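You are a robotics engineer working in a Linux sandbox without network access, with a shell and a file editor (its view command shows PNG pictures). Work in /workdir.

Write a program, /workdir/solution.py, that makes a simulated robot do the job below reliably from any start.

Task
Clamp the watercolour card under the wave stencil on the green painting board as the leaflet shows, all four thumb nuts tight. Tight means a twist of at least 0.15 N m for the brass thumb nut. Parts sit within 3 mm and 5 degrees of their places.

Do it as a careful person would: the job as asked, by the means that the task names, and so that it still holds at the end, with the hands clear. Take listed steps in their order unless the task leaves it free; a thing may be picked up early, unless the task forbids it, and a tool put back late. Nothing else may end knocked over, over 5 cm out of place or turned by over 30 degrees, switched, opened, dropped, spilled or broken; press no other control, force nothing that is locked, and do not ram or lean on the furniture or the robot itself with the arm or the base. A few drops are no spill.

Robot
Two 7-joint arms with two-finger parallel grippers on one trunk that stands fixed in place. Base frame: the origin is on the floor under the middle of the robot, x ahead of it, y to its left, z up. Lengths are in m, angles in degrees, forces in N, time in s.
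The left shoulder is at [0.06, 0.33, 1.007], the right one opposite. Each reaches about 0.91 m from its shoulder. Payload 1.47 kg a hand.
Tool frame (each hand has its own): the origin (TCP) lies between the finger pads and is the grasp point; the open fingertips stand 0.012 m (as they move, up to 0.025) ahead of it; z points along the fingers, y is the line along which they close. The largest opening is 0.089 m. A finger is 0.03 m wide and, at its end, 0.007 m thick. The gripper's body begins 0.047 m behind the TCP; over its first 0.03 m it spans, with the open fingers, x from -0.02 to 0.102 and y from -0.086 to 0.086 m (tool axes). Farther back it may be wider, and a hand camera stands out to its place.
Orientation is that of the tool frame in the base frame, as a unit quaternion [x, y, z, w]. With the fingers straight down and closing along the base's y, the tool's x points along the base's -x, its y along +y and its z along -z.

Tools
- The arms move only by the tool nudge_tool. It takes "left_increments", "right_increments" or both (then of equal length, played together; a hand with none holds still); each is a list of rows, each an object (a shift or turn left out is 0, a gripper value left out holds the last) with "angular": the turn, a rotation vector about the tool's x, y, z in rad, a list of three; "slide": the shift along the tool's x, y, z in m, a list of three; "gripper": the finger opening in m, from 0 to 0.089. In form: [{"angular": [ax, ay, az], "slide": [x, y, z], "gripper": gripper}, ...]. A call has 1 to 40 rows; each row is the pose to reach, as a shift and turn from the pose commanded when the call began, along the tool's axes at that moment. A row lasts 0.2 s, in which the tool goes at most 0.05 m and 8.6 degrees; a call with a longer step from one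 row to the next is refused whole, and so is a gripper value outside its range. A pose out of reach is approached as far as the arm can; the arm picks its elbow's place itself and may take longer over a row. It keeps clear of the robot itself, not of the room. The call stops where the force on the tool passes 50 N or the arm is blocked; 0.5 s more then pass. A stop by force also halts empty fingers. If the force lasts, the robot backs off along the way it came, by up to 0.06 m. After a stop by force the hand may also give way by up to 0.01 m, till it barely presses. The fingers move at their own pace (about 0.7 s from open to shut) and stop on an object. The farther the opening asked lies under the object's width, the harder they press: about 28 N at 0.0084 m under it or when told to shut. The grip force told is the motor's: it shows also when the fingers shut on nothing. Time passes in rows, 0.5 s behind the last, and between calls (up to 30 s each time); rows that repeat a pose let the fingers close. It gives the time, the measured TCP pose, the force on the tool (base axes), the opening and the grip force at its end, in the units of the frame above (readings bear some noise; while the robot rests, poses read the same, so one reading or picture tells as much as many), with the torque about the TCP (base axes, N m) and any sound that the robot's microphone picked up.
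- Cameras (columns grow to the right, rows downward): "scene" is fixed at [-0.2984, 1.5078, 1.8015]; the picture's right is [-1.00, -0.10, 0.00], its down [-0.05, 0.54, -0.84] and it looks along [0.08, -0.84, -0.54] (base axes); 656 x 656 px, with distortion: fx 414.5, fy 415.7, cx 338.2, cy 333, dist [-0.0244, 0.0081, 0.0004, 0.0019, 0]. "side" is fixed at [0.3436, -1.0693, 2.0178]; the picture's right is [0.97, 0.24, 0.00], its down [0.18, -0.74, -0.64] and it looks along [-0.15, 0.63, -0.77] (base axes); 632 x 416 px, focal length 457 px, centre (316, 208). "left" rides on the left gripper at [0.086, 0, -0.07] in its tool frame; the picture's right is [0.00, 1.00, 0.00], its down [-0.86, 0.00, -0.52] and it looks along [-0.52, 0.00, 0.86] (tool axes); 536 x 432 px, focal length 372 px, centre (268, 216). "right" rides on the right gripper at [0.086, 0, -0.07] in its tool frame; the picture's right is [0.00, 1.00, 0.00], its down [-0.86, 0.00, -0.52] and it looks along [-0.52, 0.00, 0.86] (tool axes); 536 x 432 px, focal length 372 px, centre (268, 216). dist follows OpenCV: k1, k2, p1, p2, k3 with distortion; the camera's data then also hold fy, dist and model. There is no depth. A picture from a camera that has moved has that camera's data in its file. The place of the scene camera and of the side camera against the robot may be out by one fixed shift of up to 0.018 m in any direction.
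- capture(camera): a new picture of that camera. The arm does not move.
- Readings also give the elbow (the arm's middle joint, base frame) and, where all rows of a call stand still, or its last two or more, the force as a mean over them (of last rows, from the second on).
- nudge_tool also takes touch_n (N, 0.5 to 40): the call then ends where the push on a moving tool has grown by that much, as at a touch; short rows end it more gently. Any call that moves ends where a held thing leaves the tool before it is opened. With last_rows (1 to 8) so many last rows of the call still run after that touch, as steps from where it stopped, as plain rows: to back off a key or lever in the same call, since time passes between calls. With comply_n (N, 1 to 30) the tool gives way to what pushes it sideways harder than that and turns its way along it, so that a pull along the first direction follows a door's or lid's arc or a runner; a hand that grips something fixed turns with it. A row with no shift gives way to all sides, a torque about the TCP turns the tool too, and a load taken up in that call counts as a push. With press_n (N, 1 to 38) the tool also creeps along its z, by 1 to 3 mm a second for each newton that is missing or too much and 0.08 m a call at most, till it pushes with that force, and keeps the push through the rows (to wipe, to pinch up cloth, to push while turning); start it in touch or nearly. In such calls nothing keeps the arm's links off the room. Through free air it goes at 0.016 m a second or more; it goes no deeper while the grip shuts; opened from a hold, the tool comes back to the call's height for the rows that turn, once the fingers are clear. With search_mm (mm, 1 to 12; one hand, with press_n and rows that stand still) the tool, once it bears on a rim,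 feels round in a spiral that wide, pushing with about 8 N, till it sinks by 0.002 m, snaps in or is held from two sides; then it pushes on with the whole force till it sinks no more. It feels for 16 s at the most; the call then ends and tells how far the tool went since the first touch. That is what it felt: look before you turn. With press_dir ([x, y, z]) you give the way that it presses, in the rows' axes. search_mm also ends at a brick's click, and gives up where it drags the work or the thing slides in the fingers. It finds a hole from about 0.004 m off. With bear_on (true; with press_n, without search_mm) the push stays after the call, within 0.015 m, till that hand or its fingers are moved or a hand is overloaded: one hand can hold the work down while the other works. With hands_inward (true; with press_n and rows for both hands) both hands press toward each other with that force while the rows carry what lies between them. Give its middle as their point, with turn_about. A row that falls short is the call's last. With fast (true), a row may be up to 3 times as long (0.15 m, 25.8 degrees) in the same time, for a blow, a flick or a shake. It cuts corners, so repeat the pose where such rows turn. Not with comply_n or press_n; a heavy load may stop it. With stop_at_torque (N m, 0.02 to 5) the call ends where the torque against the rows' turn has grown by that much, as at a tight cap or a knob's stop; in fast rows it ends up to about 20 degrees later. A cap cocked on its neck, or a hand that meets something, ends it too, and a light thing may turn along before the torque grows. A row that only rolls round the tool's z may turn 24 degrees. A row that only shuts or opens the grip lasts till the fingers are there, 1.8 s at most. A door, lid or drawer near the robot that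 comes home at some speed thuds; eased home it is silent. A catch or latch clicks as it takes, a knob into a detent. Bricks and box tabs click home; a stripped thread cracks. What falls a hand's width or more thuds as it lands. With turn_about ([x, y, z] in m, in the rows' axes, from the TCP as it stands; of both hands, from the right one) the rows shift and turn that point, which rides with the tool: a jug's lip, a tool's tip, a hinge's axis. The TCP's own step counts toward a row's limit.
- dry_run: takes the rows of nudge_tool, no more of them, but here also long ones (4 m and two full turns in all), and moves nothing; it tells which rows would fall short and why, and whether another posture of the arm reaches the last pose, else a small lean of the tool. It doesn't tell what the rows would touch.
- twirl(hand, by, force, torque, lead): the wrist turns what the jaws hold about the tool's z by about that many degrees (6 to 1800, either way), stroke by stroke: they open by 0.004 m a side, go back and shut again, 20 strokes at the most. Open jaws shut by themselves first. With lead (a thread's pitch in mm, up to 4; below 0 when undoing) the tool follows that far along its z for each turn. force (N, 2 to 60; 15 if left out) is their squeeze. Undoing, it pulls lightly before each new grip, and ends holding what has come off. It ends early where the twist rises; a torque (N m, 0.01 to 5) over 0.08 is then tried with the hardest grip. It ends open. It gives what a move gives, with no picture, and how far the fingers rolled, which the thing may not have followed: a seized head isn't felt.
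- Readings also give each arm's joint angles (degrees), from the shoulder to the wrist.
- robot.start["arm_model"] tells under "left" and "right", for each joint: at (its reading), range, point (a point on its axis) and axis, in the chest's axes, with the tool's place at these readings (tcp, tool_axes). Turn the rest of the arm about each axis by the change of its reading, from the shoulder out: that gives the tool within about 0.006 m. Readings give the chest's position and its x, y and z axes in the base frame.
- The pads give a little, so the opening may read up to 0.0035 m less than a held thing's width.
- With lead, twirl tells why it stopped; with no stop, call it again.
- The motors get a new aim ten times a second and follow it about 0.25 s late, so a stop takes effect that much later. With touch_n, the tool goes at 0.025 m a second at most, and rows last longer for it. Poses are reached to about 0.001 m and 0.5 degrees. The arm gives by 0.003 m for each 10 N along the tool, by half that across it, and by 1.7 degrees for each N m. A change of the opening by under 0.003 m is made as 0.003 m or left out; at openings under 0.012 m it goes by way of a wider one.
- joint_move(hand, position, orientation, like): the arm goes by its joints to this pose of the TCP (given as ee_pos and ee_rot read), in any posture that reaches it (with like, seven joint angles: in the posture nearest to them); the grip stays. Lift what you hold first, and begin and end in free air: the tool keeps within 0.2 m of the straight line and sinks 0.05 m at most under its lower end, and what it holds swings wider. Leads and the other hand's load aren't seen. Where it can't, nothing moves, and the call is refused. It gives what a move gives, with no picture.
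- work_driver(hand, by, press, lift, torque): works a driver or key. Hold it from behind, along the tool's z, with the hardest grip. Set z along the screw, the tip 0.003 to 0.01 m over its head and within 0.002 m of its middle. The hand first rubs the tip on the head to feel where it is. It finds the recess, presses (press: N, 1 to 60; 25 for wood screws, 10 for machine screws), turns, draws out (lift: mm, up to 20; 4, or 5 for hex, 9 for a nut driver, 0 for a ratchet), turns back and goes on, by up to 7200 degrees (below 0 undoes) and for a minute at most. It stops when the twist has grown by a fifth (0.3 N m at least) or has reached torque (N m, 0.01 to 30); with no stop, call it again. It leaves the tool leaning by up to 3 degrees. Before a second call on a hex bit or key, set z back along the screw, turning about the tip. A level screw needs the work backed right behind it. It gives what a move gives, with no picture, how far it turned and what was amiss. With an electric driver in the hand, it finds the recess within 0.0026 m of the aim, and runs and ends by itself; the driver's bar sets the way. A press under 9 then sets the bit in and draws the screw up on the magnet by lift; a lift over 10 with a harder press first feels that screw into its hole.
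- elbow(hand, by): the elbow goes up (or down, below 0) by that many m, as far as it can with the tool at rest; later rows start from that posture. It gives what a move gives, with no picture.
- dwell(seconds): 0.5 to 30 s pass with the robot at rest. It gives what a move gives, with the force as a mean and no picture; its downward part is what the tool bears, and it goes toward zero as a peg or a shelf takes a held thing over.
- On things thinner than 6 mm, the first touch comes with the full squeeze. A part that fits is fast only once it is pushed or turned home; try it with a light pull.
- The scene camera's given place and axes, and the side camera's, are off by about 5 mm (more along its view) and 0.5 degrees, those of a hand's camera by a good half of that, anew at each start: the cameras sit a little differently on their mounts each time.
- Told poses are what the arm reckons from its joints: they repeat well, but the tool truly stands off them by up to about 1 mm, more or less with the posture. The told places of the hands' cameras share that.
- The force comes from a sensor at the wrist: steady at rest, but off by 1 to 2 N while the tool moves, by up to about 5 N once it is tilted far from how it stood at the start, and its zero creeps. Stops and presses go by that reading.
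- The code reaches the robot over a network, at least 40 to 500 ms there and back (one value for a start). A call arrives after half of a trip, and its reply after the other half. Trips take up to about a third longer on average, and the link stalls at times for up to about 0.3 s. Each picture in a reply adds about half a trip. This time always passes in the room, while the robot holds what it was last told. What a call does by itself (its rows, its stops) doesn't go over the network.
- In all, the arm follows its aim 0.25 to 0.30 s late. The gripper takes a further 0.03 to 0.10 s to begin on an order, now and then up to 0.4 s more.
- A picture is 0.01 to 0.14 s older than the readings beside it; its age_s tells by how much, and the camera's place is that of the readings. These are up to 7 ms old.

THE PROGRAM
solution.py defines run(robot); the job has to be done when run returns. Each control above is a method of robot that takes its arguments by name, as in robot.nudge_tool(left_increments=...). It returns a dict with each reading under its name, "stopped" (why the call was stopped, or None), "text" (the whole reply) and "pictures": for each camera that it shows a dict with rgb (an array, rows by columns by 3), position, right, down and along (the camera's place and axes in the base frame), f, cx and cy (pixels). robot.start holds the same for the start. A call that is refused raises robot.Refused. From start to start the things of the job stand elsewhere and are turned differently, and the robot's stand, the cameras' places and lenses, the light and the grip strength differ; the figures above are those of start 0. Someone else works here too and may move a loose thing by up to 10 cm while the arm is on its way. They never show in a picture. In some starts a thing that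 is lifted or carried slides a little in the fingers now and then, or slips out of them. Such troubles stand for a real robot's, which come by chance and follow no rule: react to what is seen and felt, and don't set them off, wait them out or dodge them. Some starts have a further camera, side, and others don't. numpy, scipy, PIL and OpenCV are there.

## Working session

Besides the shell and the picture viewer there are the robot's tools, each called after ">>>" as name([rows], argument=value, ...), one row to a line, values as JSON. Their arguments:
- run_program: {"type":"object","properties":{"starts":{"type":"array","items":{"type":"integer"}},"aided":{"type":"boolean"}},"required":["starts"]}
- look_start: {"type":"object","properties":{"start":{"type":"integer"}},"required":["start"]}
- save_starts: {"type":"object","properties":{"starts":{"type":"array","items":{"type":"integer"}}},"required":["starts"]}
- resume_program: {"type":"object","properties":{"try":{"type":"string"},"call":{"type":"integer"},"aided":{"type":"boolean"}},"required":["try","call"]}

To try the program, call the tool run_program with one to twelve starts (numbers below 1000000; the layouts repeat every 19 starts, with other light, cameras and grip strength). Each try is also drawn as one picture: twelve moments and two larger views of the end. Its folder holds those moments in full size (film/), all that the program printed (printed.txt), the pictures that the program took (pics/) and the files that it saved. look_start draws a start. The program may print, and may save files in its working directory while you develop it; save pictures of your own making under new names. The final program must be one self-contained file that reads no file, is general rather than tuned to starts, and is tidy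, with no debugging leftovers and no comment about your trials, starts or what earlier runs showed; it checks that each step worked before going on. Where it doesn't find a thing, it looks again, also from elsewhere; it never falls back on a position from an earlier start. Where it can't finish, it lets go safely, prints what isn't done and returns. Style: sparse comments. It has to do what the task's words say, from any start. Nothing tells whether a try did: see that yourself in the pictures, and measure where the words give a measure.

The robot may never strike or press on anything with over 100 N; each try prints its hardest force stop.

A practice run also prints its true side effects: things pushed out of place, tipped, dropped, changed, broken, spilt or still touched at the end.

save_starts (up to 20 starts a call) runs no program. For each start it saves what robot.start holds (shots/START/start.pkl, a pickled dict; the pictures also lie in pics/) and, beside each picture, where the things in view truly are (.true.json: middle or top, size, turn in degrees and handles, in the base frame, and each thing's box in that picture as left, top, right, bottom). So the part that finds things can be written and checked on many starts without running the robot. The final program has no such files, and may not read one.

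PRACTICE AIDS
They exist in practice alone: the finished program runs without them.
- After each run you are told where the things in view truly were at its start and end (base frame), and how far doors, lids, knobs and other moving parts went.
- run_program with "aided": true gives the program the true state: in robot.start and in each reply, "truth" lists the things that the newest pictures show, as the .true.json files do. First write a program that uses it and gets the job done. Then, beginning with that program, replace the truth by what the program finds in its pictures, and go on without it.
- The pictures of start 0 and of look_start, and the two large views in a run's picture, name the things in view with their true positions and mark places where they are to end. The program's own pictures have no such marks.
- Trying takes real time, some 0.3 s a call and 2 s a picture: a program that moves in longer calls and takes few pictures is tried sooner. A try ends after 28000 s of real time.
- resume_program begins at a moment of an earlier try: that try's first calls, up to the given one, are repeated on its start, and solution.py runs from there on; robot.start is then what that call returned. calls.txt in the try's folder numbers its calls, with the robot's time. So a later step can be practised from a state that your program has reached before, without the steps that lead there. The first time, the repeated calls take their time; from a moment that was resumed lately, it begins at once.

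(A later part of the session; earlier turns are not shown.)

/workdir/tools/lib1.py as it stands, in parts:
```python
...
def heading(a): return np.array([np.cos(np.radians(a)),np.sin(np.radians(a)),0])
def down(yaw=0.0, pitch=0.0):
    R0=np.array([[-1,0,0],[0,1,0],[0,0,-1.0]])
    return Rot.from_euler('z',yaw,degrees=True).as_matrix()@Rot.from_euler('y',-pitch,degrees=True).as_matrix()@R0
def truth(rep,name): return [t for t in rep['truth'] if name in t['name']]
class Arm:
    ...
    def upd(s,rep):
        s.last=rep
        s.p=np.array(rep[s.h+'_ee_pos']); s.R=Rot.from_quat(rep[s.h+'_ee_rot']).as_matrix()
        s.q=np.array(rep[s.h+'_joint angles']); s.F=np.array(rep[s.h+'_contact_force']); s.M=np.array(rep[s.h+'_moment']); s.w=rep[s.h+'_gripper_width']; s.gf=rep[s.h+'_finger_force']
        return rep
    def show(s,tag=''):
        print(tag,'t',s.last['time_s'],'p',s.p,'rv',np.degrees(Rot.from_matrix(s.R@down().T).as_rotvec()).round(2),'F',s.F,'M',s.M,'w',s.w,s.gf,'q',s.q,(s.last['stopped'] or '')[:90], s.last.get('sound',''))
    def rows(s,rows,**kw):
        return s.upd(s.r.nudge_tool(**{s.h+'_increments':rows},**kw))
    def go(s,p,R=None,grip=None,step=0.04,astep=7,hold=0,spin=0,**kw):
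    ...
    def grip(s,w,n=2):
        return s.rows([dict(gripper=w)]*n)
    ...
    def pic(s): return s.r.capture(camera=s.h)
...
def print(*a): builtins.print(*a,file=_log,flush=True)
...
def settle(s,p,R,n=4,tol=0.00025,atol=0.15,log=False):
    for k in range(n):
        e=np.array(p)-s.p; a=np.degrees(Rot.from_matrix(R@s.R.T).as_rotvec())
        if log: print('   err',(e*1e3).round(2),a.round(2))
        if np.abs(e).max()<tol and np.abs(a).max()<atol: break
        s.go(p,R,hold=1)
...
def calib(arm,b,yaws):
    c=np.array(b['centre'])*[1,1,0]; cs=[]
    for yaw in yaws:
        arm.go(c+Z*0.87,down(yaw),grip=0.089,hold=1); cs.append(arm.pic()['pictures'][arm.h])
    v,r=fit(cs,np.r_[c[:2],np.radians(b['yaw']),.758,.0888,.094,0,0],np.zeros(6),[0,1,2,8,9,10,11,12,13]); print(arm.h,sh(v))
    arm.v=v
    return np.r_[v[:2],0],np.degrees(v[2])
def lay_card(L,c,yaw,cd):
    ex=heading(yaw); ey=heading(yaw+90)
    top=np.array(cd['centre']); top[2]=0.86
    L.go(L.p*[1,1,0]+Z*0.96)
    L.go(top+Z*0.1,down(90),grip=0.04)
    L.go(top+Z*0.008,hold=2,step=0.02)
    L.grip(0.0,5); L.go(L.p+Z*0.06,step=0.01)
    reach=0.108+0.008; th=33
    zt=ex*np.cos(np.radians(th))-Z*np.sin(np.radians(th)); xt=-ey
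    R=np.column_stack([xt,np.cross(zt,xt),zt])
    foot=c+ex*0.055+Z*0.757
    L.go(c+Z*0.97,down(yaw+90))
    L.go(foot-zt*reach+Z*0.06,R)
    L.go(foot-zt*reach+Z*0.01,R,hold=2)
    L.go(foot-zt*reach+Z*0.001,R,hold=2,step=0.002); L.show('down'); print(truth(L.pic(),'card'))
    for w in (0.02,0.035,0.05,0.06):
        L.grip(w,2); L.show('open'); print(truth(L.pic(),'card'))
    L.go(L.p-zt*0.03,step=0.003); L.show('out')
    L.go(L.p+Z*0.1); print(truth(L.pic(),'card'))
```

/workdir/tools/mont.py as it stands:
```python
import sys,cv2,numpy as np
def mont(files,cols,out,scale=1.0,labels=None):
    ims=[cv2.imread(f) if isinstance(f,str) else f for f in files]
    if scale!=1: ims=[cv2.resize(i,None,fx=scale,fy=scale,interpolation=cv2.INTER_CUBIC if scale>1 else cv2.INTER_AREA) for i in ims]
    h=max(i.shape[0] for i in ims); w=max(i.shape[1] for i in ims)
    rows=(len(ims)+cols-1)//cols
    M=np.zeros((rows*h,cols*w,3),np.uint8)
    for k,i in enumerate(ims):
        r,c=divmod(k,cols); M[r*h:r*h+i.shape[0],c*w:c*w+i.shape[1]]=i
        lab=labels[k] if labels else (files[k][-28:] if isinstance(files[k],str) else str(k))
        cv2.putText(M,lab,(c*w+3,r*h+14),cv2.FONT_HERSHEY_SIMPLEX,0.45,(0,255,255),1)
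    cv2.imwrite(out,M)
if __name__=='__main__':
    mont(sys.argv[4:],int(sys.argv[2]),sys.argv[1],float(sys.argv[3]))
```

>>> run_program(starts=[2], aided=true)

```text
start 2: the program ran to its end; ended at 86 s after 50 calls; force stops 0; side effects: none; picture: runs/009_start2/film.png
truly, at the start (base frame, m): green painting board middle [0.544, -0.026, 0.759], turned -52.0 degrees; stiff watercolour card middle [0.694, 0.225, 0.806], turned -180.0 degrees; wave stencil middle [0.572, 0.225, 0.767], turned -90.0 degrees; clamp bar middle [0.6, -0.199, 0.753], turned -90.0 degrees; clamp bar middle [0.634, -0.245, 0.753], turned 81.0 degrees; brass thumb nut middle [0.668, -0.38, 0.747], turned -89.0 degrees; brass thumb nut middle [0.509, -0.279, 0.755], turned -146.0 degrees; brass thumb nut middle [0.511, -0.364, 0.749], turned -72.0 degrees; brass thumb nut middle [0.827, -0.263, 0.747], turned -34.0 degrees; stencil rest middle [0.6, 0.225, 0.754], turned -90.0 degrees; clamp board middle [0.6, -0.265, 0.744], turned -90.0 degrees; painting board leaflet middle [0.878, 0.104, 0.873], turned -86.0 degrees
truly, at the end (base frame, m): green painting board middle [0.544, -0.026, 0.759], turned -52.0 degrees; stiff watercolour card middle [0.546, -0.035, 0.759], turned -49.0 degrees; wave stencil middle [0.543, -0.032, 0.788], turned -49.0 degrees; clamp bar middle [0.6, -0.199, 0.753], turned -90.0 degrees; clamp bar middle [0.634, -0.245, 0.753], turned 81.0 degrees; brass thumb nut middle [0.668, -0.38, 0.747], turned -89.0 degrees; brass thumb nut middle [0.509, -0.279, 0.755], turned -146.0 degrees; brass thumb nut middle [0.511, -0.364, 0.749], turned -72.0 degrees; brass thumb nut middle [0.827, -0.263, 0.747], turned -34.0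 degrees; clamp board middle [0.6, -0.265, 0.744], turned -90.0 degrees; stencil rest middle [0.6, 0.225, 0.754], turned -90.0 degrees; painting board leaflet middle [0.878, 0.104, 0.873], turned -86.0 degrees; large blue pan middle [0.697, -0.482, 0.748], turned -88.0 degrees; large red pan middle [0.697, -0.542, 0.748], turned -94.0 degrees
```

```bash
cd /workdir; d=$(ls -d runs/* | tail -1); cat $d/log.txt | sed "s/'size': [^]]*],//; s/q \[[^]]*\]//"; python3 tools/mont.py view/a.png 4 0.9 $(ls $d/pics/*.png | tail -n 8)
```

```text
left xy 0.54373 -0.02778 yaw -46.336 z 0.75800 ab 0.08880 0.09400 df 0.00 k1 0.0000 rot [-0.3   2.67 -4.44] sh [-8.04  0.48  0.1 ]
down t 34.4 p [0.515  0.0023 0.8216] rv [-54.12 -21.62  39.95] F [-0.1 -0.5  0.5] M [-0.08 -0.07  0.02] w 0.0019 24.3   
[{'name': 'stiff watercolour card', 'centre': [0.548, -0.038, 0.788],  'yaw': -47.0, 'tilt': 147, 'foot_top_z': [0.758, 0.818]}]
open t 35.8 p [0.5149 0.0023 0.8215] rv [-54.12 -21.62  39.95] F [-0.3  0.  -0.1] M [ 0.02 -0.03  0.06] w 0.0201 0.1   
[{'name': 'stiff watercolour card', 'centre': [0.549, -0.038, 0.783],  'yaw': -48.0, 'tilt': 153, 'foot_top_z': [0.758, 0.808]}]
open t 37.2 p [0.5149 0.0023 0.8216] rv [-54.12 -21.62  39.95] F [-0.2 -0.1  0. ] M [ 0.03 -0.01  0.06] w 0.035 0.0   
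[{'name': 'stiff watercolour card', 'centre': [0.548, -0.037, 0.78],  'yaw': -48.0, 'tilt': 157, 'foot_top_z': [0.758, 0.801]}]
open t 38.6 p [0.5149 0.0023 0.8216] rv [-54.12 -21.62  39.95] F [-0.3  0.  -0.2] M [ 0.01 -0.04  0.06] w 0.0502 0.0   
[{'name': 'stiff watercolour card', 'centre': [0.547, -0.037, 0.776],  'yaw': -48.0, 'tilt': 161, 'foot_top_z': [0.758, 0.794]}]
open t 40.0 p [0.515  0.0023 0.8216] rv [-54.12 -21.62  39.95] F [-0.3 -0.1 -0.1] M [ 0.02 -0.03  0.06] w 0.06 0.2   
[{'name': 'stiff watercolour card', 'centre': [0.547, -0.036, 0.774],  'yaw': -48.0, 'tilt': 164, 'foot_top_z': [0.758, 0.789]}]
out t 42.9 p [0.4972 0.0205 0.8384] rv [-54.12 -21.62  39.95] F [-0.3 -0.1 -0.3] M [-0.01 -0.06  0.04] w 0.06 0.0   
[{'name': 'stiff watercolour card', 'centre': [0.546, -0.035, 0.759],  'yaw': -49.0, 'tilt': 180, 'foot_top_z': [0.758, 0.76]}]
pre t 52.2 p [0.5726 0.2253 0.7873] rv [0.34 0.   0.23] F [ 0.   0.  -0.1] M [-0.01  0.    0.  ] w 0.0399 0.2   
gripped t 54.4 p [0.5726 0.2251 0.7871] rv [0.23 0.46 0.23] F [0.  0.1 0. ] M [-0.02  0.    0.  ] w 0.016 27.9   
lifted t 56.3 p [0.5727 0.2251 0.8374] rv [0.23 0.46 0.23] F [ 0.2  0.1 -0.5] M [-0.01  0.01  0.  ] w 0.016 28.2   
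[{'name': 'wave stencil', 'centre': [0.572, 0.225, 0.817],  'yaw': -90.0, 'tilt': 0, 'foot_top_z': [0.806, 0.828]}]
hover t 62.2 p [ 0.5436 -0.0276  0.8138] rv [ 0.23  0.23 43.79] F [-0.2 -0.2 -0.5] M [ 0.03 -0.04 -0.01] w 0.016 27.7   
[{'name': 'wave stencil', 'centre': [0.543, -0.028, 0.793],  'yaw': -46.0, 'tilt': 1, 'foot_top_z': [0.782, 0.805]}]
touch t 64.9 p [ 0.5437 -0.028   0.8088] rv [ 0.12  0.23 43.79] F [-0.1 -0.1  0.3] M [-0.07 -0.04  0.01] w 0.016 27.8  stopped in row 9 (left hand): the force on the tool changed by as much as was asked; the c 
[{'name': 'wave stencil', 'centre': [0.543, -0.029, 0.789],  'yaw': -46.0, 'tilt': 0, 'foot_top_z': [0.777, 0.8]}]
search t 82.3 p [ 0.5438 -0.0317  0.8076] rv [ 0.    0.23 43.18] F [0.  0.2 5.2] M [0.03 0.03 0.14] w 0.016 27.7   
['the left tool went since the first touch: [-0.0001, -0.003, -0.0012]', 'chest position: [-0.0002, 0.0, 1.0068]', 'chest axes: [[1.0, 0.0, 0.0001], [0.0, 1.0, 0.0], [-0.0001, 0.0, 1.0]]'] None ['left_mean force', 'right_mean force', "left joints allow a turn about the tool's z of", 'the left tool went since the first touch']
[{'name': 'wave stencil', 'centre': [0.543, -0.032, 0.788],  'yaw': -49.0, 'tilt': 0, 'foot_top_z': [0.777, 0.8]}]
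[{'name': 'wave stencil', 'centre': [0.543, -0.032, 0.788],  'yaw': -49.0, 'tilt': 0, 'foot_top_z': [0.777, 0.8]}]
```

View /workdir/view/a.png

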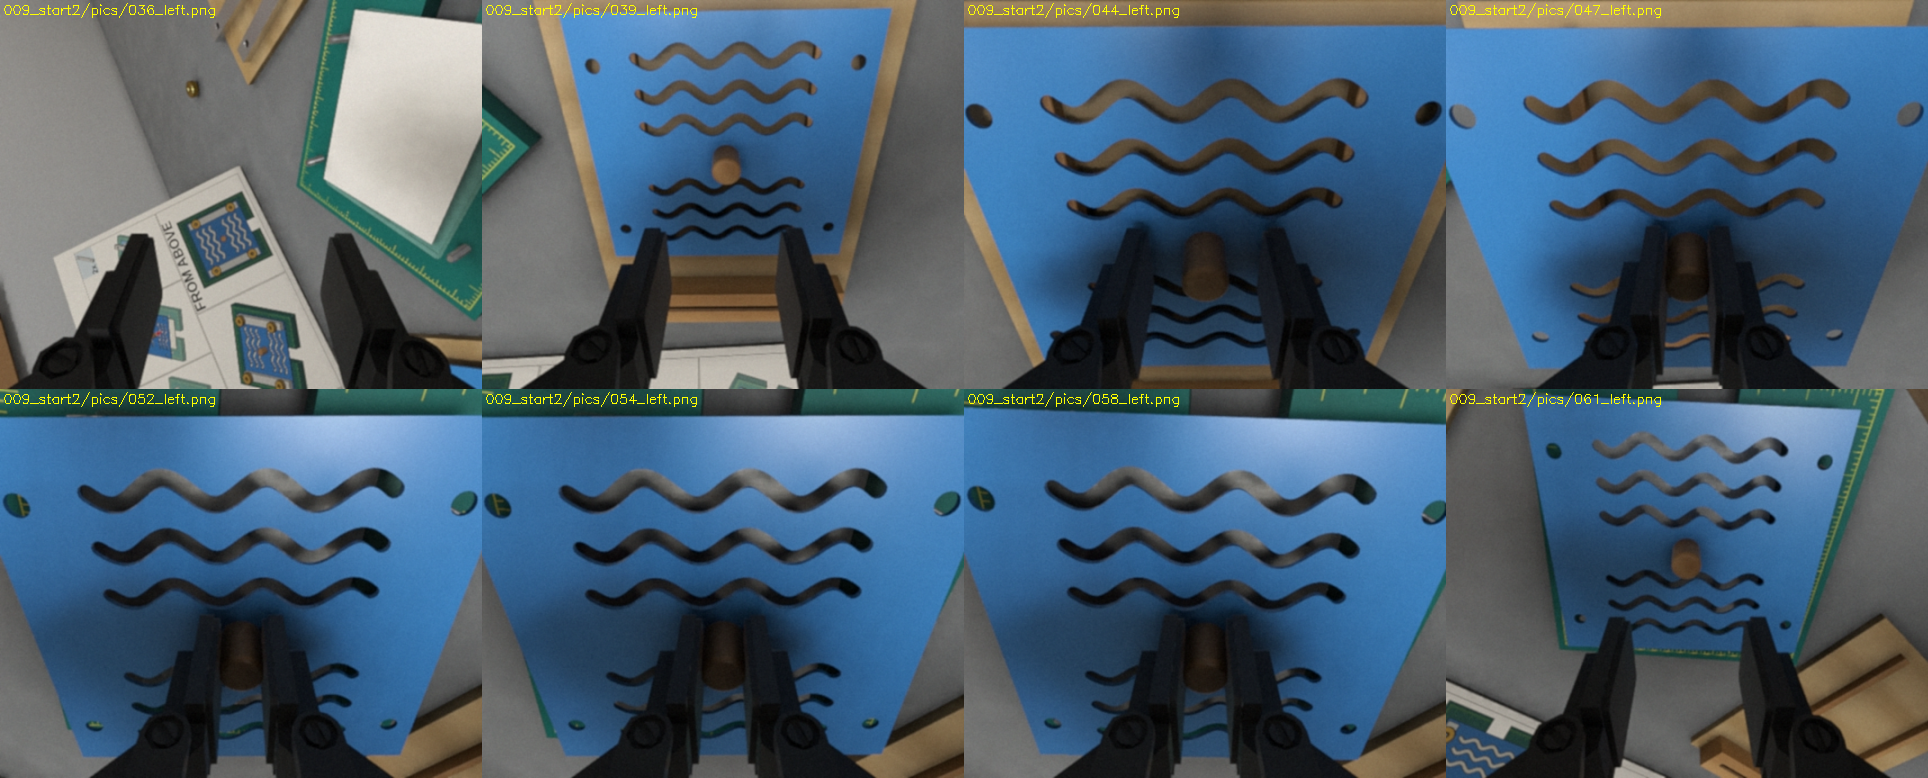

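```bash
cd /workdir; python3 - <<'E'
s=open('tools/lib1.py').read()
s=s.replace("""    for yaw in yaws:
        arm.go(c+Z*0.87,down(yaw),grip=0.089,hold=1)""","""    for yaw,h,o in zip(yaws,(.87,.83,.87,.83,.92),((0,0,0),(.04,.03,0),(0,0,0),(-.04,-.04,0),(0,.04,0))):
        arm.go(c+Z*h+o,down(yaw),grip=0.089,hold=1)""")
s=s.replace("th=33","th=35").replace("(0.02,0.035,0.05,0.06)","(0.02,0.04,0.06,0.07)")
open('tools/lib1.py','w').write(s)
E
cat tools/lib1.py > solution.py; cat >> solution.py <<'E'
def run(robot):
    L=Arm(robot,'left'); A=Arm(robot,'right')
    A.go([0.42,-0.4,1.05],down(-40))
    b=truth(robot.start,'green')[0]; cd=truth(robot.start,'card')[0]; st=truth(robot.start,'wave')[0]
    c,yaw=calib(L,b,(10,90,170,90,40))
    lay_card(L,c,yaw,cd)
    ex=heading(yaw); ey=heading(yaw+90)
    k=np.array(st['centre'])*[1,1,0]
    L.go(k+Z*0.87,down(st['yaw']+90),grip=0.04)
    p=k+Z*(0.758+0.003+0.0256)
    L.go(p,hold=2,step=0.01); L.settle(p,down(st['yaw']+90),n=2); L.show('pre')
    L.grip(0.0,5); L.show('gripped')
    L.go(L.p+Z*0.05,step=0.01); L.show('lifted')
    R=down(yaw+90)
    L.go(c+Z*L.p[2],R,step=0.02)
    p=c+Z*(p[2]+0.024+0.003)
    L.go(p,R,step=0.01); L.settle(p,R,n=3,tol=0.0005,atol=0.3); L.show('hover'); print(truth(L.pic(),'wave'))
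    L.go(L.p-Z*0.027,step=0.001,touch_n=4); L.show('touch'); print(truth(L.pic(),'wave'))
    if L.p[2]>0.79:
        L.rows([{}]*10,press_n=6,search_mm=3); L.show('search'); print(truth(L.pic(),'wave'))
    L.grip(0.04,3); L.go(L.p+Z*0.08); r=L.pic(); print(truth(r,'wave'),truth(r,'card'))
    L.go(L.p+Z*0.1); L.go([0.4,0.35,1.05],down(40))
    c,yaw=calib(A,b,(-20,-100,-180,-100,-40))
    ex=heading(yaw); ey=heading(yaw+90)
    for s,bar in zip((1,-1),truth(robot.start,'clamp bar')):
        k=np.array(bar['centre'])*[1,1,0]; by=(bar['yaw']+90)%180-180
        A.go(k+Z*0.83,down(by),grip=0.03); A.pic()
        p=k+Z*(0.748+0.001+0.0256)
        A.go(p,hold=2,step=0.01); A.settle(p,down(by),n=2); A.show('pre')
        A.grip(0.0,5); A.show('gripped')
        A.go(A.p+Z*0.05,step=0.01); A.show('lifted'); A.pic()
        R=down(yaw-90)
        A.go(c+s*.068*ex+Z*A.p[2],R,step=0.02)
        p=c+s*.068*ex+Z*(p[2]+0.030+0.003)
        A.go(p,R,step=0.01); A.settle(p,R,n=3,tol=0.0005,atol=0.3); A.show('hover'); print(p,truth(A.pic(),'clamp bar'))
        A.go(A.p-Z*0.025,step=0.001,touch_n=4); A.show('touch'); print(truth(A.pic(),'clamp bar'))
        if A.p[2]>0.79:
            A.rows([{}]*10,press_n=6,search_mm=3); A.show('search'); print(truth(A.pic(),'clamp bar'))
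        A.grip(0.03,3); A.go(A.p+Z*0.06); print(truth(A.pic(),'clamp bar'))
E
```

```text
(no output)
```

>>> run_program(starts=[2], aided=true)

```text
start 2: the program ran to its end; ended at 151 s after 93 calls; force stops 0; side effects: none; picture: runs/010_start2/film.png
truly, at the start (base frame, m): green painting board middle [0.544, -0.026, 0.759], turned -52.0 degrees; stiff watercolour card middle [0.694, 0.225, 0.806], turned -180.0 degrees; wave stencil middle [0.572, 0.225, 0.767], turned -90.0 degrees; clamp bar middle [0.6, -0.199, 0.753], turned -90.0 degrees; clamp bar middle [0.634, -0.245, 0.753], turned 81.0 degrees; brass thumb nut middle [0.668, -0.38, 0.747], turned -89.0 degrees; brass thumb nut middle [0.509, -0.279, 0.755], turned -146.0 degrees; brass thumb nut middle [0.511, -0.364, 0.749], turned -72.0 degrees; brass thumb nut middle [0.827, -0.263, 0.747], turned -34.0 degrees; stencil rest middle [0.6, 0.225, 0.754], turned -90.0 degrees; clamp board middle [0.6, -0.265, 0.744], turned -90.0 degrees; painting board leaflet middle [0.878, 0.104, 0.873], turned -86.0 degrees
truly, at the end (base frame, m): green painting board middle [0.544, -0.026, 0.759], turned -52.0 degrees; stiff watercolour card middle [0.544, -0.026, 0.757], turned -52.0 degrees; wave stencil middle [0.544, -0.027, 0.769], turned -52.0 degrees; clamp bar middle [0.586, -0.08, 0.765], turned -52.0 degrees; clamp bar middle [0.503, 0.028, 0.765], turned -52.0 degrees; brass thumb nut middle [0.668, -0.38, 0.747], turned -89.0 degrees; brass thumb nut middle [0.509, -0.279, 0.755], turned -146.0 degrees; brass thumb nut middle [0.511, -0.364, 0.749], turned -72.0 degrees; brass thumb nut middle [0.827, -0.263, 0.747], turned -34.0 degrees; stencil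 rest middle [0.6, 0.225, 0.754], turned -90.0 degrees; clamp board middle [0.6, -0.265, 0.744], turned -90.0 degrees; painting board leaflet middle [0.878, 0.104, 0.873], turned -86.0 degrees
```

```bash
cd /workdir; d=$(ls -d runs/* | tail -1); cat $d/log.txt | sed "s/'size': [^]]*],//g; s/q \[[^]]*\]//; s/'box': [^]]*]//g; s/'name': //g" | cut -c1-260; tail -1 $d/calls.txt; python3 tools/mont.py view/a.png 4 0.9 $(ls $d/pics/*.png | tail -n 12)
```

```text
left xy 0.54359 -0.02769 yaw -51.842 z 0.75800 ab 0.08880 0.09400 df 0.00 k1 0.0000 rot [-0.34 -0.11  0.32] sh [0.06 0.12 0.01]
down t 37.4 p [0.519  0.0046 0.8249] rv [-53.22 -18.43  35.16] F [-1.1  0.5  1.2] M [-0.02 -0.15  0.06] w 0.0019 24.0   
[{'stiff watercolour card', 'centre': [0.55, -0.037, 0.789],  'yaw': -53.0, 'tilt': 146, 'foot_top_z': [0.758, 0.82]}]
open t 38.8 p [0.5194 0.0035 0.8249] rv [-53.22 -18.43  35.16] F [-0.3  0.2 -0.1] M [-0.02 -0.02  0.03] w 0.0201 0.1   
[{'stiff watercolour card', 'centre': [0.549, -0.035, 0.785],  'yaw': -52.0, 'tilt': 150, 'foot_top_z': [0.757, 0.813]}]
open t 40.2 p [0.5194 0.0035 0.8249] rv [-53.22 -18.43  35.16] F [-0.3  0.1  0. ] M [ 0.   -0.02  0.03] w 0.0399 0.0   
[{'stiff watercolour card', 'centre': [0.547, -0.032, 0.781],  'yaw': -52.0, 'tilt': 155, 'foot_top_z': [0.757, 0.805]}]
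open t 41.6 p [0.5194 0.0035 0.8249] rv [-53.22 -18.43  35.16] F [-0.2  0.2 -0.1] M [-0.01 -0.02  0.02] w 0.06 0.0   
[{'stiff watercolour card', 'centre': [0.545, -0.03, 0.776],  'yaw': -51.0, 'tilt': 159, 'foot_top_z': [0.756, 0.796]}]
open t 43.0 p [0.5194 0.0035 0.8249] rv [-53.22 -18.43  35.16] F [-0.4  0.1  0. ] M [ 0.   -0.03  0.04] w 0.0699 0.0   
[{'stiff watercolour card', 'centre': [0.545, -0.028, 0.774],  'yaw': -51.0, 'tilt': 162, 'foot_top_z': [0.756, 0.792]}]
out t 45.8 p [0.5033 0.0229 0.8419] rv [-53.12 -18.56  35.05] F [-0.2 -0.1 -0.2] M [-0.01 -0.05  0.04] w 0.0699 0.0   
[{'stiff watercolour card', 'centre': [0.544, -0.026, 0.757],  'yaw': -52.0, 'tilt': 180, 'foot_top_z': [0.756, 0.758]}]
pre t 54.0 p [0.5718 0.2249 0.7866] rv [0.   0.   0.11] F [-0.1 -0.2 -0.1] M [ 0.01 -0.03  0.  ] w 0.0399 0.1   
gripped t 56.0 p [0.5718 0.2249 0.7865] rv [0.   0.   0.11] F [-0.1 -0.1  0. ] M [ 0.01 -0.03  0.  ] w 0.016 28.0   
lifted t 57.9 p [0.5723 0.225  0.8374] rv [0.   0.   0.11] F [-0.2 -0.1 -0.7] M [ 0.   -0.05  0.  ] w 0.016 27.7   
hover t 65.6 p [ 0.5434 -0.027   0.8139] rv [-0.12  0.   38.28] F [-0.1 -0.1 -0.6] M [ 0.01 -0.02  0.01] w 0.016 27.8   
[{'wave stencil', 'centre': [0.544, -0.027, 0.794],  'yaw': -52.0, 'tilt': 0, 'foot_top_z': [0.783, 0.805]}]
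touch t 72.4 p [ 0.5435 -0.027   0.7889] rv [ 0.    0.   38.28] F [-0.3  0.   1. ] M [0.08 0.08 0.  ] w 0.016 27.8  stopped in row 28 (left hand): the force on the tool changed by as much as was asked; the  
[{'wave stencil', 'centre': [0.544, -0.027, 0.769],  'yaw': -52.0, 'tilt': 0, 'foot_top_z': [0.758, 0.78]}]
[{'wave stencil', 'centre': [0.544, -0.027, 0.769],  'yaw': -52.0, 'tilt': 0, 'foot_top_z': [0.758, 0.78]}] [{'stiff watercolour card', 'centre': [0.544, -0.026, 0.757],  'yaw': -52.0, 'tilt': 180, 'foot_top_z': [0.756, 0.758]}]
right xy 0.54425 -0.02579 yaw -51.825 z 0.75800 ab 0.08880 0.09400 df 0.00 k1 0.0000 rot [-0.32 -0.14 -0.4 ] sh [ 2.95 -0.73  3.64]
pre t 105.7 p [ 0.6001 -0.1988  0.7748] rv [  0.     0.36 180.  ] F [0.1 0.2 0.5] M [-0.03  0.02  0.  ] w 0.0296 0.0   
gripped t 107.5 p [ 0.6    -0.1987  0.7747] rv [  0.     0.36 180.  ] F [0.1 0.2 0.4] M [-0.02  0.02  0.  ] w 0.0179 28.0   
lifted t 109.3 p [ 0.6001 -0.1988  0.825 ] rv [  0.     0.36 180.  ] F [-0.1  0.2 -0.4] M [-0.03  0.   -0.01] w 0.0179 28.2   
hover t 112.6 p [ 0.586  -0.0796  0.8076] rv [  -0.      0.15 -142.08] F [ 0.   0.  -0.2] M [ 0.    0.   -0.01] w 0.0179 28.5   
[ 0.58627402 -0.07924639  0.8076    ] [{'clamp bar', 'centre': [0.586, -0.079, 0.786],  'yaw': -52.0, 'tilt': 0, 'foot_top_z': [0.781, 0.791]}, {'clamp bar', 'centre': [0.634, -0.245, 0.753],  'yaw': 81.0, 'tilt': 0, 'foot_top_z': [0.748, 0.758]}]
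touch t 118.5 p [ 0.5861 -0.08    0.7864] rv [  -0.      0.15 -141.93] F [0.3 0.  0.6] M [-0.01  0.03  0.  ] w 0.0179 28.5  stopped in row 26 (right hand): the force on the tool changed by as much as was asked; the 
[{'clamp bar', 'centre': [0.586, -0.08, 0.765],  'yaw': -52.0, 'tilt': 0, 'foot_top_z': [0.76, 0.77]}, {'clamp bar', 'centre': [0.634, -0.245, 0.753],  'yaw': 81.0, 'tilt': 0, 'foot_top_z': [0.748, 0.758]}]
[{'clamp bar', 'centre': [0.586, -0.08, 0.765],  'yaw': -52.0, 'tilt': 0, 'foot_top_z': [0.76, 0.77]}, {'clamp bar', 'centre': [0.634, -0.245, 0.753],  'yaw': 81.0, 'tilt': 0, 'foot_top_z': [0.748, 0.758]}]
pre t 131.8 p [ 0.6343 -0.2454  0.774 ] rv [ 0.23  0.57 -9.29] F [0.  0.3 0.2] M [-0.03  0.01  0.  ] w 0.03 0.0   
gripped t 133.7 p [ 0.6343 -0.2454  0.774 ] rv [ 0.23  0.57 -9.29] F [-0.3  0.2  0.2] M [-0.03  0.   -0.01] w 0.0179 28.1   
lifted t 135.5 p [ 0.6337 -0.2457  0.825 ] rv [ 0.23  0.57 -9.29] F [ 0.   0.  -0.4] M [0. 0. 0.] w 0.0179 28.0   
hover t 142.4 p [0.5021 0.0281 0.8074] rv [  -0.3    -0.   -141.83] F [-0.1  0.1 -0.4] M [ 0.   -0.01  0.  ] w 0.0179 27.4   
[0.50221736 0.02766703 0.8076    ] [{'clamp bar', 'centre': [0.586, -0.08, 0.765],  'yaw': -52.0, 'tilt': 0, 'foot_top_z': [0.76, 0.77]}, {'clamp bar', 'centre': [0.502, 0.028, 0.787],  'yaw': -52.0, 'tilt': 1, 'foot_top_z': [0.78, 0.793]}]
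touch t 148.0 p [0.503  0.0285 0.787 ] rv [  -0.15    0.15 -141.83] F [-0.5 -0.2  0.9] M [ 0.05 -0.08 -0.01] w 0.0179 27.5  stopped in row 25 (right hand): the force on the tool changed by as much as was asked; the 
[{'clamp bar', 'centre': [0.586, -0.08, 0.765],  'yaw': -52.0, 'tilt': 0, 'foot_top_z': [0.76, 0.77]}, {'clamp bar', 'centre': [0.503, 0.028, 0.766],  'yaw': -52.0, 'tilt': 1, 'foot_top_z': [0.76, 0.772]}]
[{'clamp bar', 'centre': [0.586, -0.08, 0.765],  'yaw': -52.0, 'tilt': 0, 'foot_top_z': [0.76, 0.77]}, {'clamp bar', 'centre': [0.503, 0.028, 0.765],  'yaw': -52.0, 'tilt': 0, 'foot_top_z': [0.76, 0.77]}]
93 150.9 s capture
```

View /workdir/view/a.png

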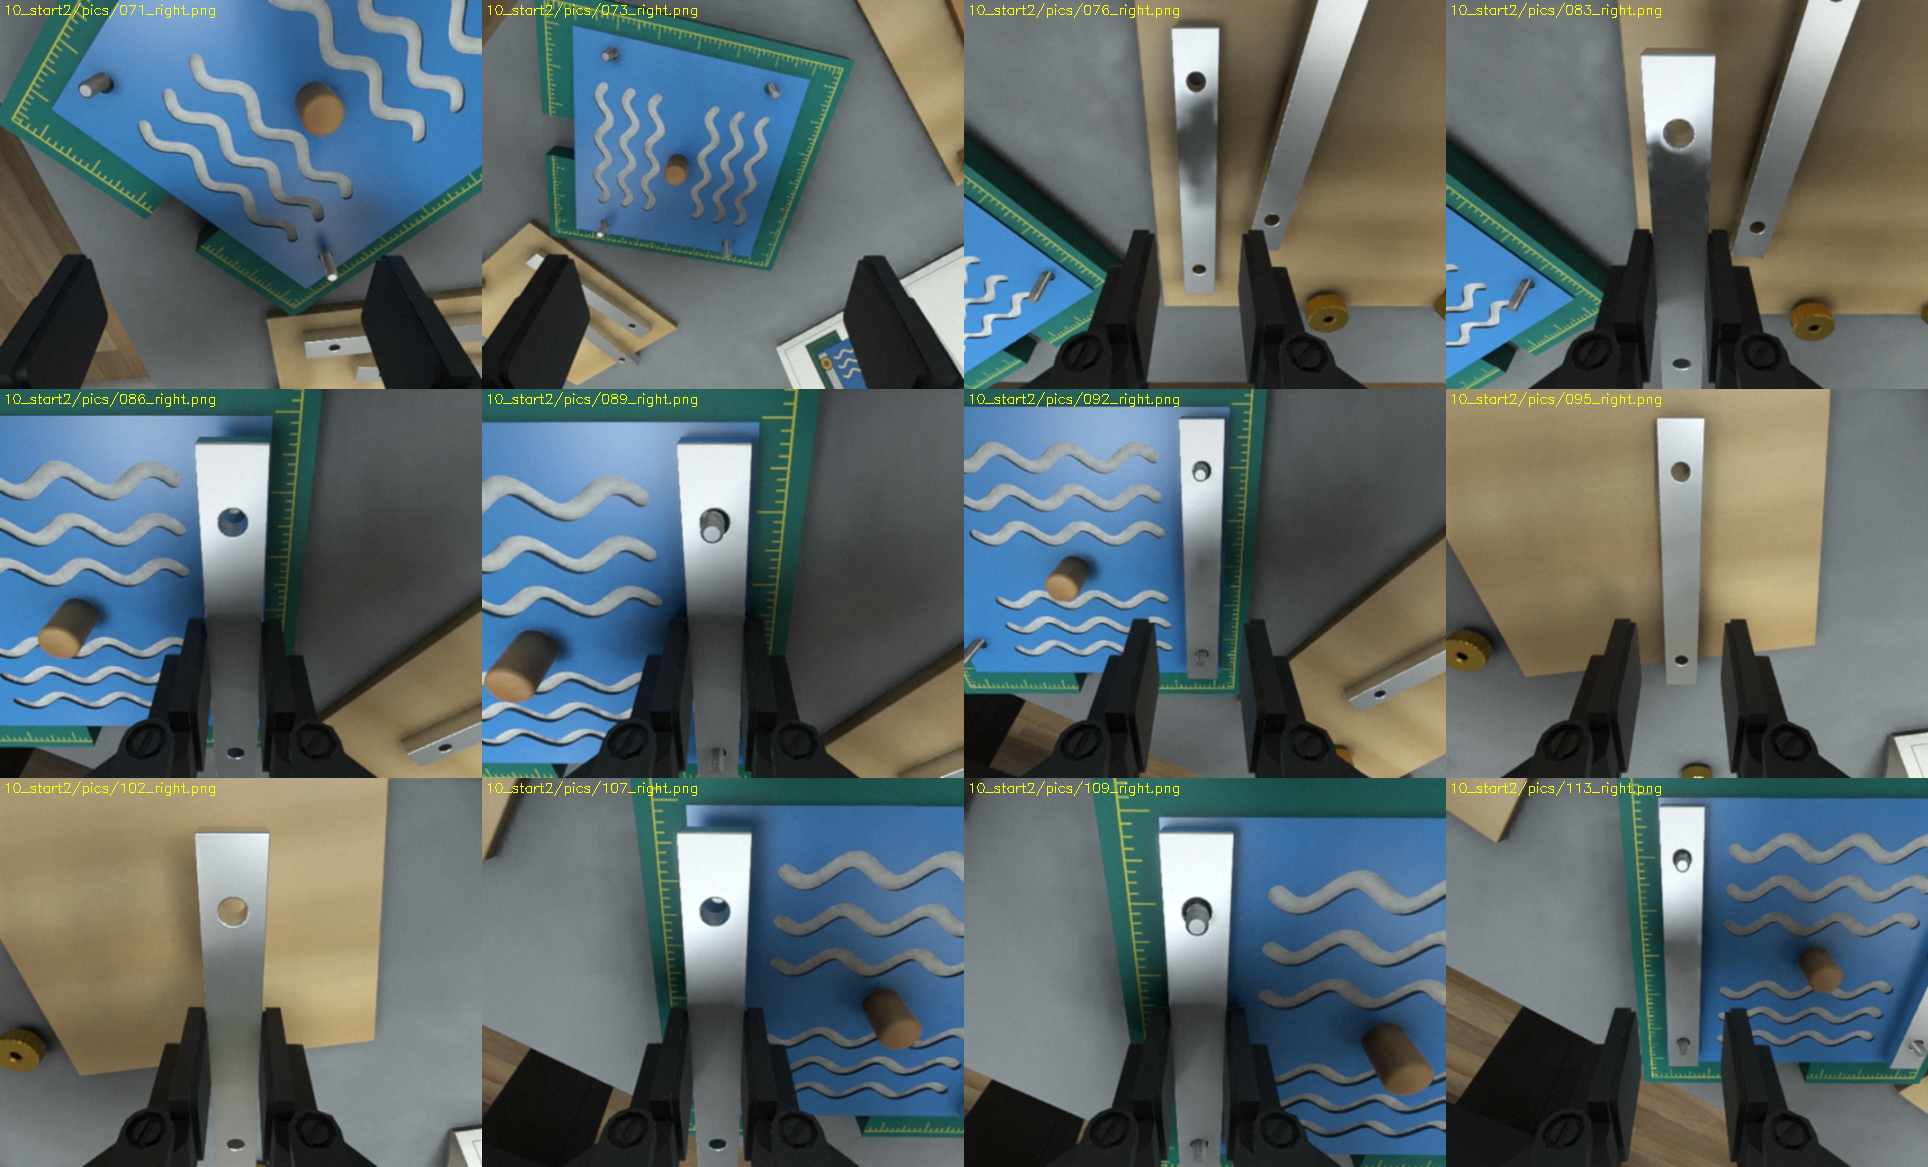

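```bash
cd /workdir; cat tools/lib1.py > solution.py; cat >> solution.py <<'E'
def extra(r): return {k:r[k] for k in r if not k.startswith(('left','right','chest','text','truth','pictures','time'))}
def nut(rep,p):
    n=truth(rep,'nut'); n=min(n,key=lambda t:np.linalg.norm(np.array(t['centre'][:2])-p[:2])); return n['centre'],n['yaw'],n['tilt']
def run(robot):
    A=Arm(robot,'right')
    c=np.array([0.54425,-0.02579,0]); yaw=-51.825; ex=heading(yaw); ey=heading(yaw+90)
    for k,z,stud,off in (([0.668,-0.38,0],0.74,c+.068*ex-.052*ey,[0,0,0]),([0.509,-0.279,0],0.748,c+.068*ex+.052*ey,[0.0015,0,0])):
        R=down(-150)
        A.go(A.p*[1,1,0]+Z*0.85,R)
        A.go(k+Z*0.83,R,grip=0.04); A.pic()
        p=k+Z*(z+0.002+0.0252)
        A.go(p,hold=2,step=0.01); A.settle(p,R,n=2); A.show('pre'); A.pic()
        A.grip(0.0,5); A.show('gripped')
        A.go(A.p*[1,1,0]+Z*0.83,step=0.01); A.show('lifted'); A.pic()
        A.go(stud+Z*0.83,R,step=0.02)
        p=stud+off+Z*(0.778+0.0272+0.003)
        A.go(p,R,step=0.01); A.settle(p,R,n=3,tol=0.0005,atol=0.3); A.show('hover'); print(stud,nut(A.pic(),stud))
        A.go(A.p-Z*0.012,step=0.001,touch_n=3); A.show('touch'); print(nut(A.pic(),stud))
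        A.rows([{}]*5,press_n=4); A.show('press'); print(nut(A.pic(),stud))
        r=A.upd(robot.twirl(hand='right',by=360,lead=1.0)); A.show('twirl'); print(extra(r)); print(nut(A.pic(),stud))
        for i in range(3):
            r=A.upd(robot.twirl(hand='right',by=1800,lead=1.0,torque=0.2)); A.show('twirl'); print(extra(r)); print(nut(A.pic(),stud))
            if A.p[2]<0.798: break
        print(r['text'])
E
```

```text
(no output)
```

>>> resume_program(try="runs/010_start2", call=93, aided=true)

```text
start 2: the program ran to its end; ended at 395 s after 54 calls; force stops 0; side effects: mount board is still touched; picture: runs/011_start2/film.png
truly, at the start (base frame, m): green painting board middle [0.544, -0.026, 0.759], turned -52.0 degrees; stiff watercolour card middle [0.694, 0.225, 0.806], turned -180.0 degrees; wave stencil middle [0.572, 0.225, 0.767], turned -90.0 degrees; clamp bar middle [0.6, -0.199, 0.753], turned -90.0 degrees; clamp bar middle [0.634, -0.245, 0.753], turned 81.0 degrees; brass thumb nut middle [0.668, -0.38, 0.747], turned -89.0 degrees; brass thumb nut middle [0.509, -0.279, 0.755], turned -146.0 degrees; brass thumb nut middle [0.511, -0.364, 0.749], turned -72.0 degrees; brass thumb nut middle [0.827, -0.263, 0.747], turned -34.0 degrees; stencil rest middle [0.6, 0.225, 0.754], turned -90.0 degrees; clamp board middle [0.6, -0.265, 0.744], turned -90.0 degrees; painting board leaflet middle [0.878, 0.104, 0.873], turned -86.0 degrees
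truly, at the end (base frame, m): green painting board middle [0.543, -0.028, 0.759], turned -52.0 degrees; stiff watercolour card middle [0.543, -0.027, 0.757], turned -52.0 degrees; wave stencil middle [0.543, -0.028, 0.769], turned -52.0 degrees; clamp bar middle [0.584, -0.082, 0.765], turned -53.0 degrees; clamp bar middle [0.502, 0.027, 0.765], turned -52.0 degrees; brass thumb nut middle [0.544, -0.113, 0.777], turned -97.0 degrees; brass thumb nut middle [0.707, -0.059, 0.747], turned -74.0 degrees; brass thumb nut middle [0.516, -0.372, 0.747], turned -76.0 degrees; brass thumb nut middle [0.827, -0.263, 0.747], turned -34.0 degrees; clamp board middle [0.604, -0.27, 0.744], turned -90.0 degrees; stencil rest middle [0.6, 0.225, 0.754], turned -90.0 degrees; painting board leaflet middle [0.878, 0.104, 0.873], turned -86.0 degrees; large blue pan middle [0.697, -0.482, 0.748], turned -88.0 degrees
```

```bash
cd /workdir; d=$(ls -d runs/* | tail -1); cat $d/log.txt | grep -vE "^(left_|right_|chest)" | cut -c1-400; tail -1 $d/calls.txt; python3 tools/mont.py view/a.png 5 0.7 $(ls $d/pics/*_right.png | tail -n 20)
```

```text
pre t 159.8 p [ 0.6679 -0.3761  0.7667] rv [  -0.16   -0.   -149.87] F [-3.1  3.7 11.7] M [ 0.24 -0.04  0.01] w 0.0429 3.7 q [ 24.3  48.4 -36.6  90.6  34.1  52.7 -54.4]  
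gripped t 161.9 p [ 0.6708 -0.3831  0.773 ] rv [   0.78   -0.93 -149.98] F [-0.8 -3.4 18.9] M [ 0.29 -0.06  0.02] w 0.0247 28.0 q [ 24.2  47.9 -37.1  90.7  33.9  52.3 -54.6]  
lifted t 163.8 p [ 0.6671 -0.3783  0.8157] rv [  -1.09   -0.78 -149.98] F [-0.3 -0.1 -0.5] M [ 0.01 -0.04  0.  ] w 0.0247 28.0 q [ 26.6  44.5 -40.4  89.6  31.3  58.4 -52.7]  
hover t 172.0 p [ 0.5453 -0.1112  0.8075] rv [  -0.      0.31 -149.98] F [ 0.   0.  -0.3] M [ 0.01  0.   -0.01] w 0.0247 28.0 q [ 61.   30.5 -40.  112.3  27.   46.6 -24.1]  
[ 0.54539986 -0.11138602  0.        ] ([0.543, -0.112, 0.788], -78.0, 1)
touch t 173.8 p [ 0.5459 -0.1114  0.8042] rv [  -0.      0.31 -149.98] F [0.1 0.2 0. ] M [ 0.01 -0.02  0.  ] w 0.0247 27.5 q [ 60.6  30.9 -39.6 112.2  27.2  46.3 -24.4] stopped in row 5 (right hand): the force on the tool changed by as much as was asked; the  
([0.545, -0.112, 0.785], -78.0, 1)
press t 175.7 p [ 0.5449 -0.1117  0.8021] rv [  -0.      0.47 -149.98] F [-2.3 -0.6  4.9] M [-0.03  0.08 -0.01] w 0.0247 27.8 q [ 60.5  31.  -39.4 112.4  27.4  46.1 -24.4]  
([0.544, -0.112, 0.783], -78.0, 0)
twirl t 194.9 p [ 0.5433 -0.1122  0.8016] rv [-0.35  0.   30.02] F [0.2 0.2 0. ] M [-0.02  0.04  0.  ] w 0.0376 0.1 q [ 70.4  36.5 -51.  111.9  36.9  49.6 149.7]  
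{'stopped': None, 'fingers rolled': 360.0, 'strokes': 3}
([0.544, -0.112, 0.782], -78.0, 0)
twirl t 255.6 p [ 0.5437 -0.1129  0.7984] rv [-0.11  0.34  9.76] F [0.  0.  0.1] M [0.01 0.01 0.  ] w 0.0376 0.1 q [ 61.3  31.9 -40.4 112.4  28.2  46.4 175.3]  
{'stopped': None, 'fingers rolled': 920.0, 'strokes': 6}
([0.544, -0.113, 0.779], 82.0, 0)
twirl t 323.5 p [ 0.5439 -0.1122  0.7953] rv [ 0.49  0.24 70.05] F [0.  0.2 0. ] M [-0.04  0.01 -0.01] w 0.0376 0.2 q [ 47.5  27.7 -25.  113.2  17.4  43.  122.1] the twist at the wrist rose to the torque asked for 
{'stopped': 'the twist at the wrist rose to the torque asked for', 'fingers rolled': 850.0, 'strokes': 7}
([0.543, -0.113, 0.777], -97.0, 0)
time_s: 323.5
fingers rolled: 850.0
strokes: 7
stopped: the twist at the wrist rose to the torque asked for
pre t 334.5 p [ 0.5091 -0.2794  0.7752] rv [   0.16   -0.47 -149.87] F [-0.2  0.3  0.2] M [-0.04 -0.02 -0.01] w 0.0403 0.0 q [ 13.7  16.1  -7.  132.7   3.3  31.2 -26. ]  
gripped t 336.5 p [ 0.5093 -0.2794  0.7754] rv [   0.16   -0.31 -149.87] F [0.  0.1 0.4] M [-0.05 -0.02 -0.01] w 0.0247 27.5 q [ 13.7  16.1  -7.  132.7   3.3  31.2 -26. ]  
lifted t 338.4 p [ 0.5083 -0.2794  0.8301] rv [   0.16   -0.47 -149.87] F [-0.1  0.2 -0.6] M [-0.03  0.01 -0.01] w 0.0247 27.7 q [ 14.    8.5  -7.5 131.5   1.4  39.9 -24.5]  
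hover t 346.4 p [ 0.6285 -0.0464  0.8085] rv [  -0.     -0.47 -149.87] F [ 0.   0.2 -0.3] M [-0.03  0.03 -0.01] w 0.0247 28.3 q [28.7 42.  -2.8 83.2  1.9 54.9 -4.5]  
[ 0.62715704 -0.04710721  0.        ] ([0.63, -0.046, 0.788], -150.0, 0)
touch t 348.6 p [ 0.6295 -0.0463  0.8049] rv [  -0.     -0.47 -149.87] F [0.3 0.6 0.3] M [-0.06  0.02  0.  ] w 0.0247 28.3 q [28.6 42.5 -2.7 83.   1.9 54.6 -4.5] stopped in row 7 (right hand): the force on the tool changed by as much as was asked; the  
([0.63, -0.046, 0.785], -150.0, 0)
press t 350.4 p [ 0.6295 -0.0462  0.8049] rv [   0.16   -0.31 -149.87] F [0.6 0.4 2.9] M [-0.08  0.    0.  ] w 0.0247 27.4 q [28.6 42.4 -2.7 83.2  1.8 54.3 -4.5]  
([0.631, -0.045, 0.785], -150.0, 0)
twirl t 370.9 p [ 0.6299 -0.0458  0.8028] rv [  -0.16   -0.62 -150.2 ] F [-0.2  0.5  0.2] M [-0.07 -0.01  0.  ] w 0.0141 28.3 q [26.4 42.9  0.3 82.7 -0.7 54.6 -2.7] the grip shut on nothing 
{'stopped': 'the grip shut on nothing', 'fingers rolled': 180.0, 'strokes': 2}
([0.637, -0.042, 0.782], 30.0, 90)
twirl t 390.4 p [ 0.6286 -0.0486  0.8016] rv [  -0.16   -0.16 -150.45] F [-0.2  0.1  0.4] M [-0.02 -0.01  0.  ] w 0.0 22.8 q [24.5 42.5  2.5 83.5 -2.3 54.2 -1.8] the grip shut on nothing 
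{'stopped': 'the grip shut on nothing', 'fingers rolled': 180.0, 'strokes': 2}
([0.707, -0.059, 0.747], -74.0, 180)
twirl t 392.8 p [ 0.6286 -0.0486  0.8016] rv [  -0.16   -0.16 -150.45] F [-0.2  0.2  0.4] M [-0.02 -0.01  0.  ] w 0.0 22.6 q [24.5 42.5  2.5 83.5 -2.3 54.2 -1.8] the jaws are shut, and hold nothing 
{'stopped': 'the jaws are shut, and hold nothing', 'fingers rolled': 0.0, 'strokes': 0}
([0.707, -0.059, 0.747], -74.0, 180)
twirl t 395.1 p [ 0.6286 -0.0486  0.8016] rv [  -0.16   -0.16 -150.45] F [-0.1  0.3  0.3] M [-0.04  0.01 -0.01] w 0.0 22.8 q [24.5 42.5  2.5 83.5 -2.3 54.2 -1.8] the jaws are shut, and hold nothing 
{'stopped': 'the jaws are shut, and hold nothing', 'fingers rolled': 0.0, 'strokes': 0}
([0.707, -0.059, 0.747], -74.0, 180)
time_s: 395.1
fingers rolled: 0.0
strokes: 0
stopped: the jaws are shut, and hold nothing
147 395.1 s capture
```

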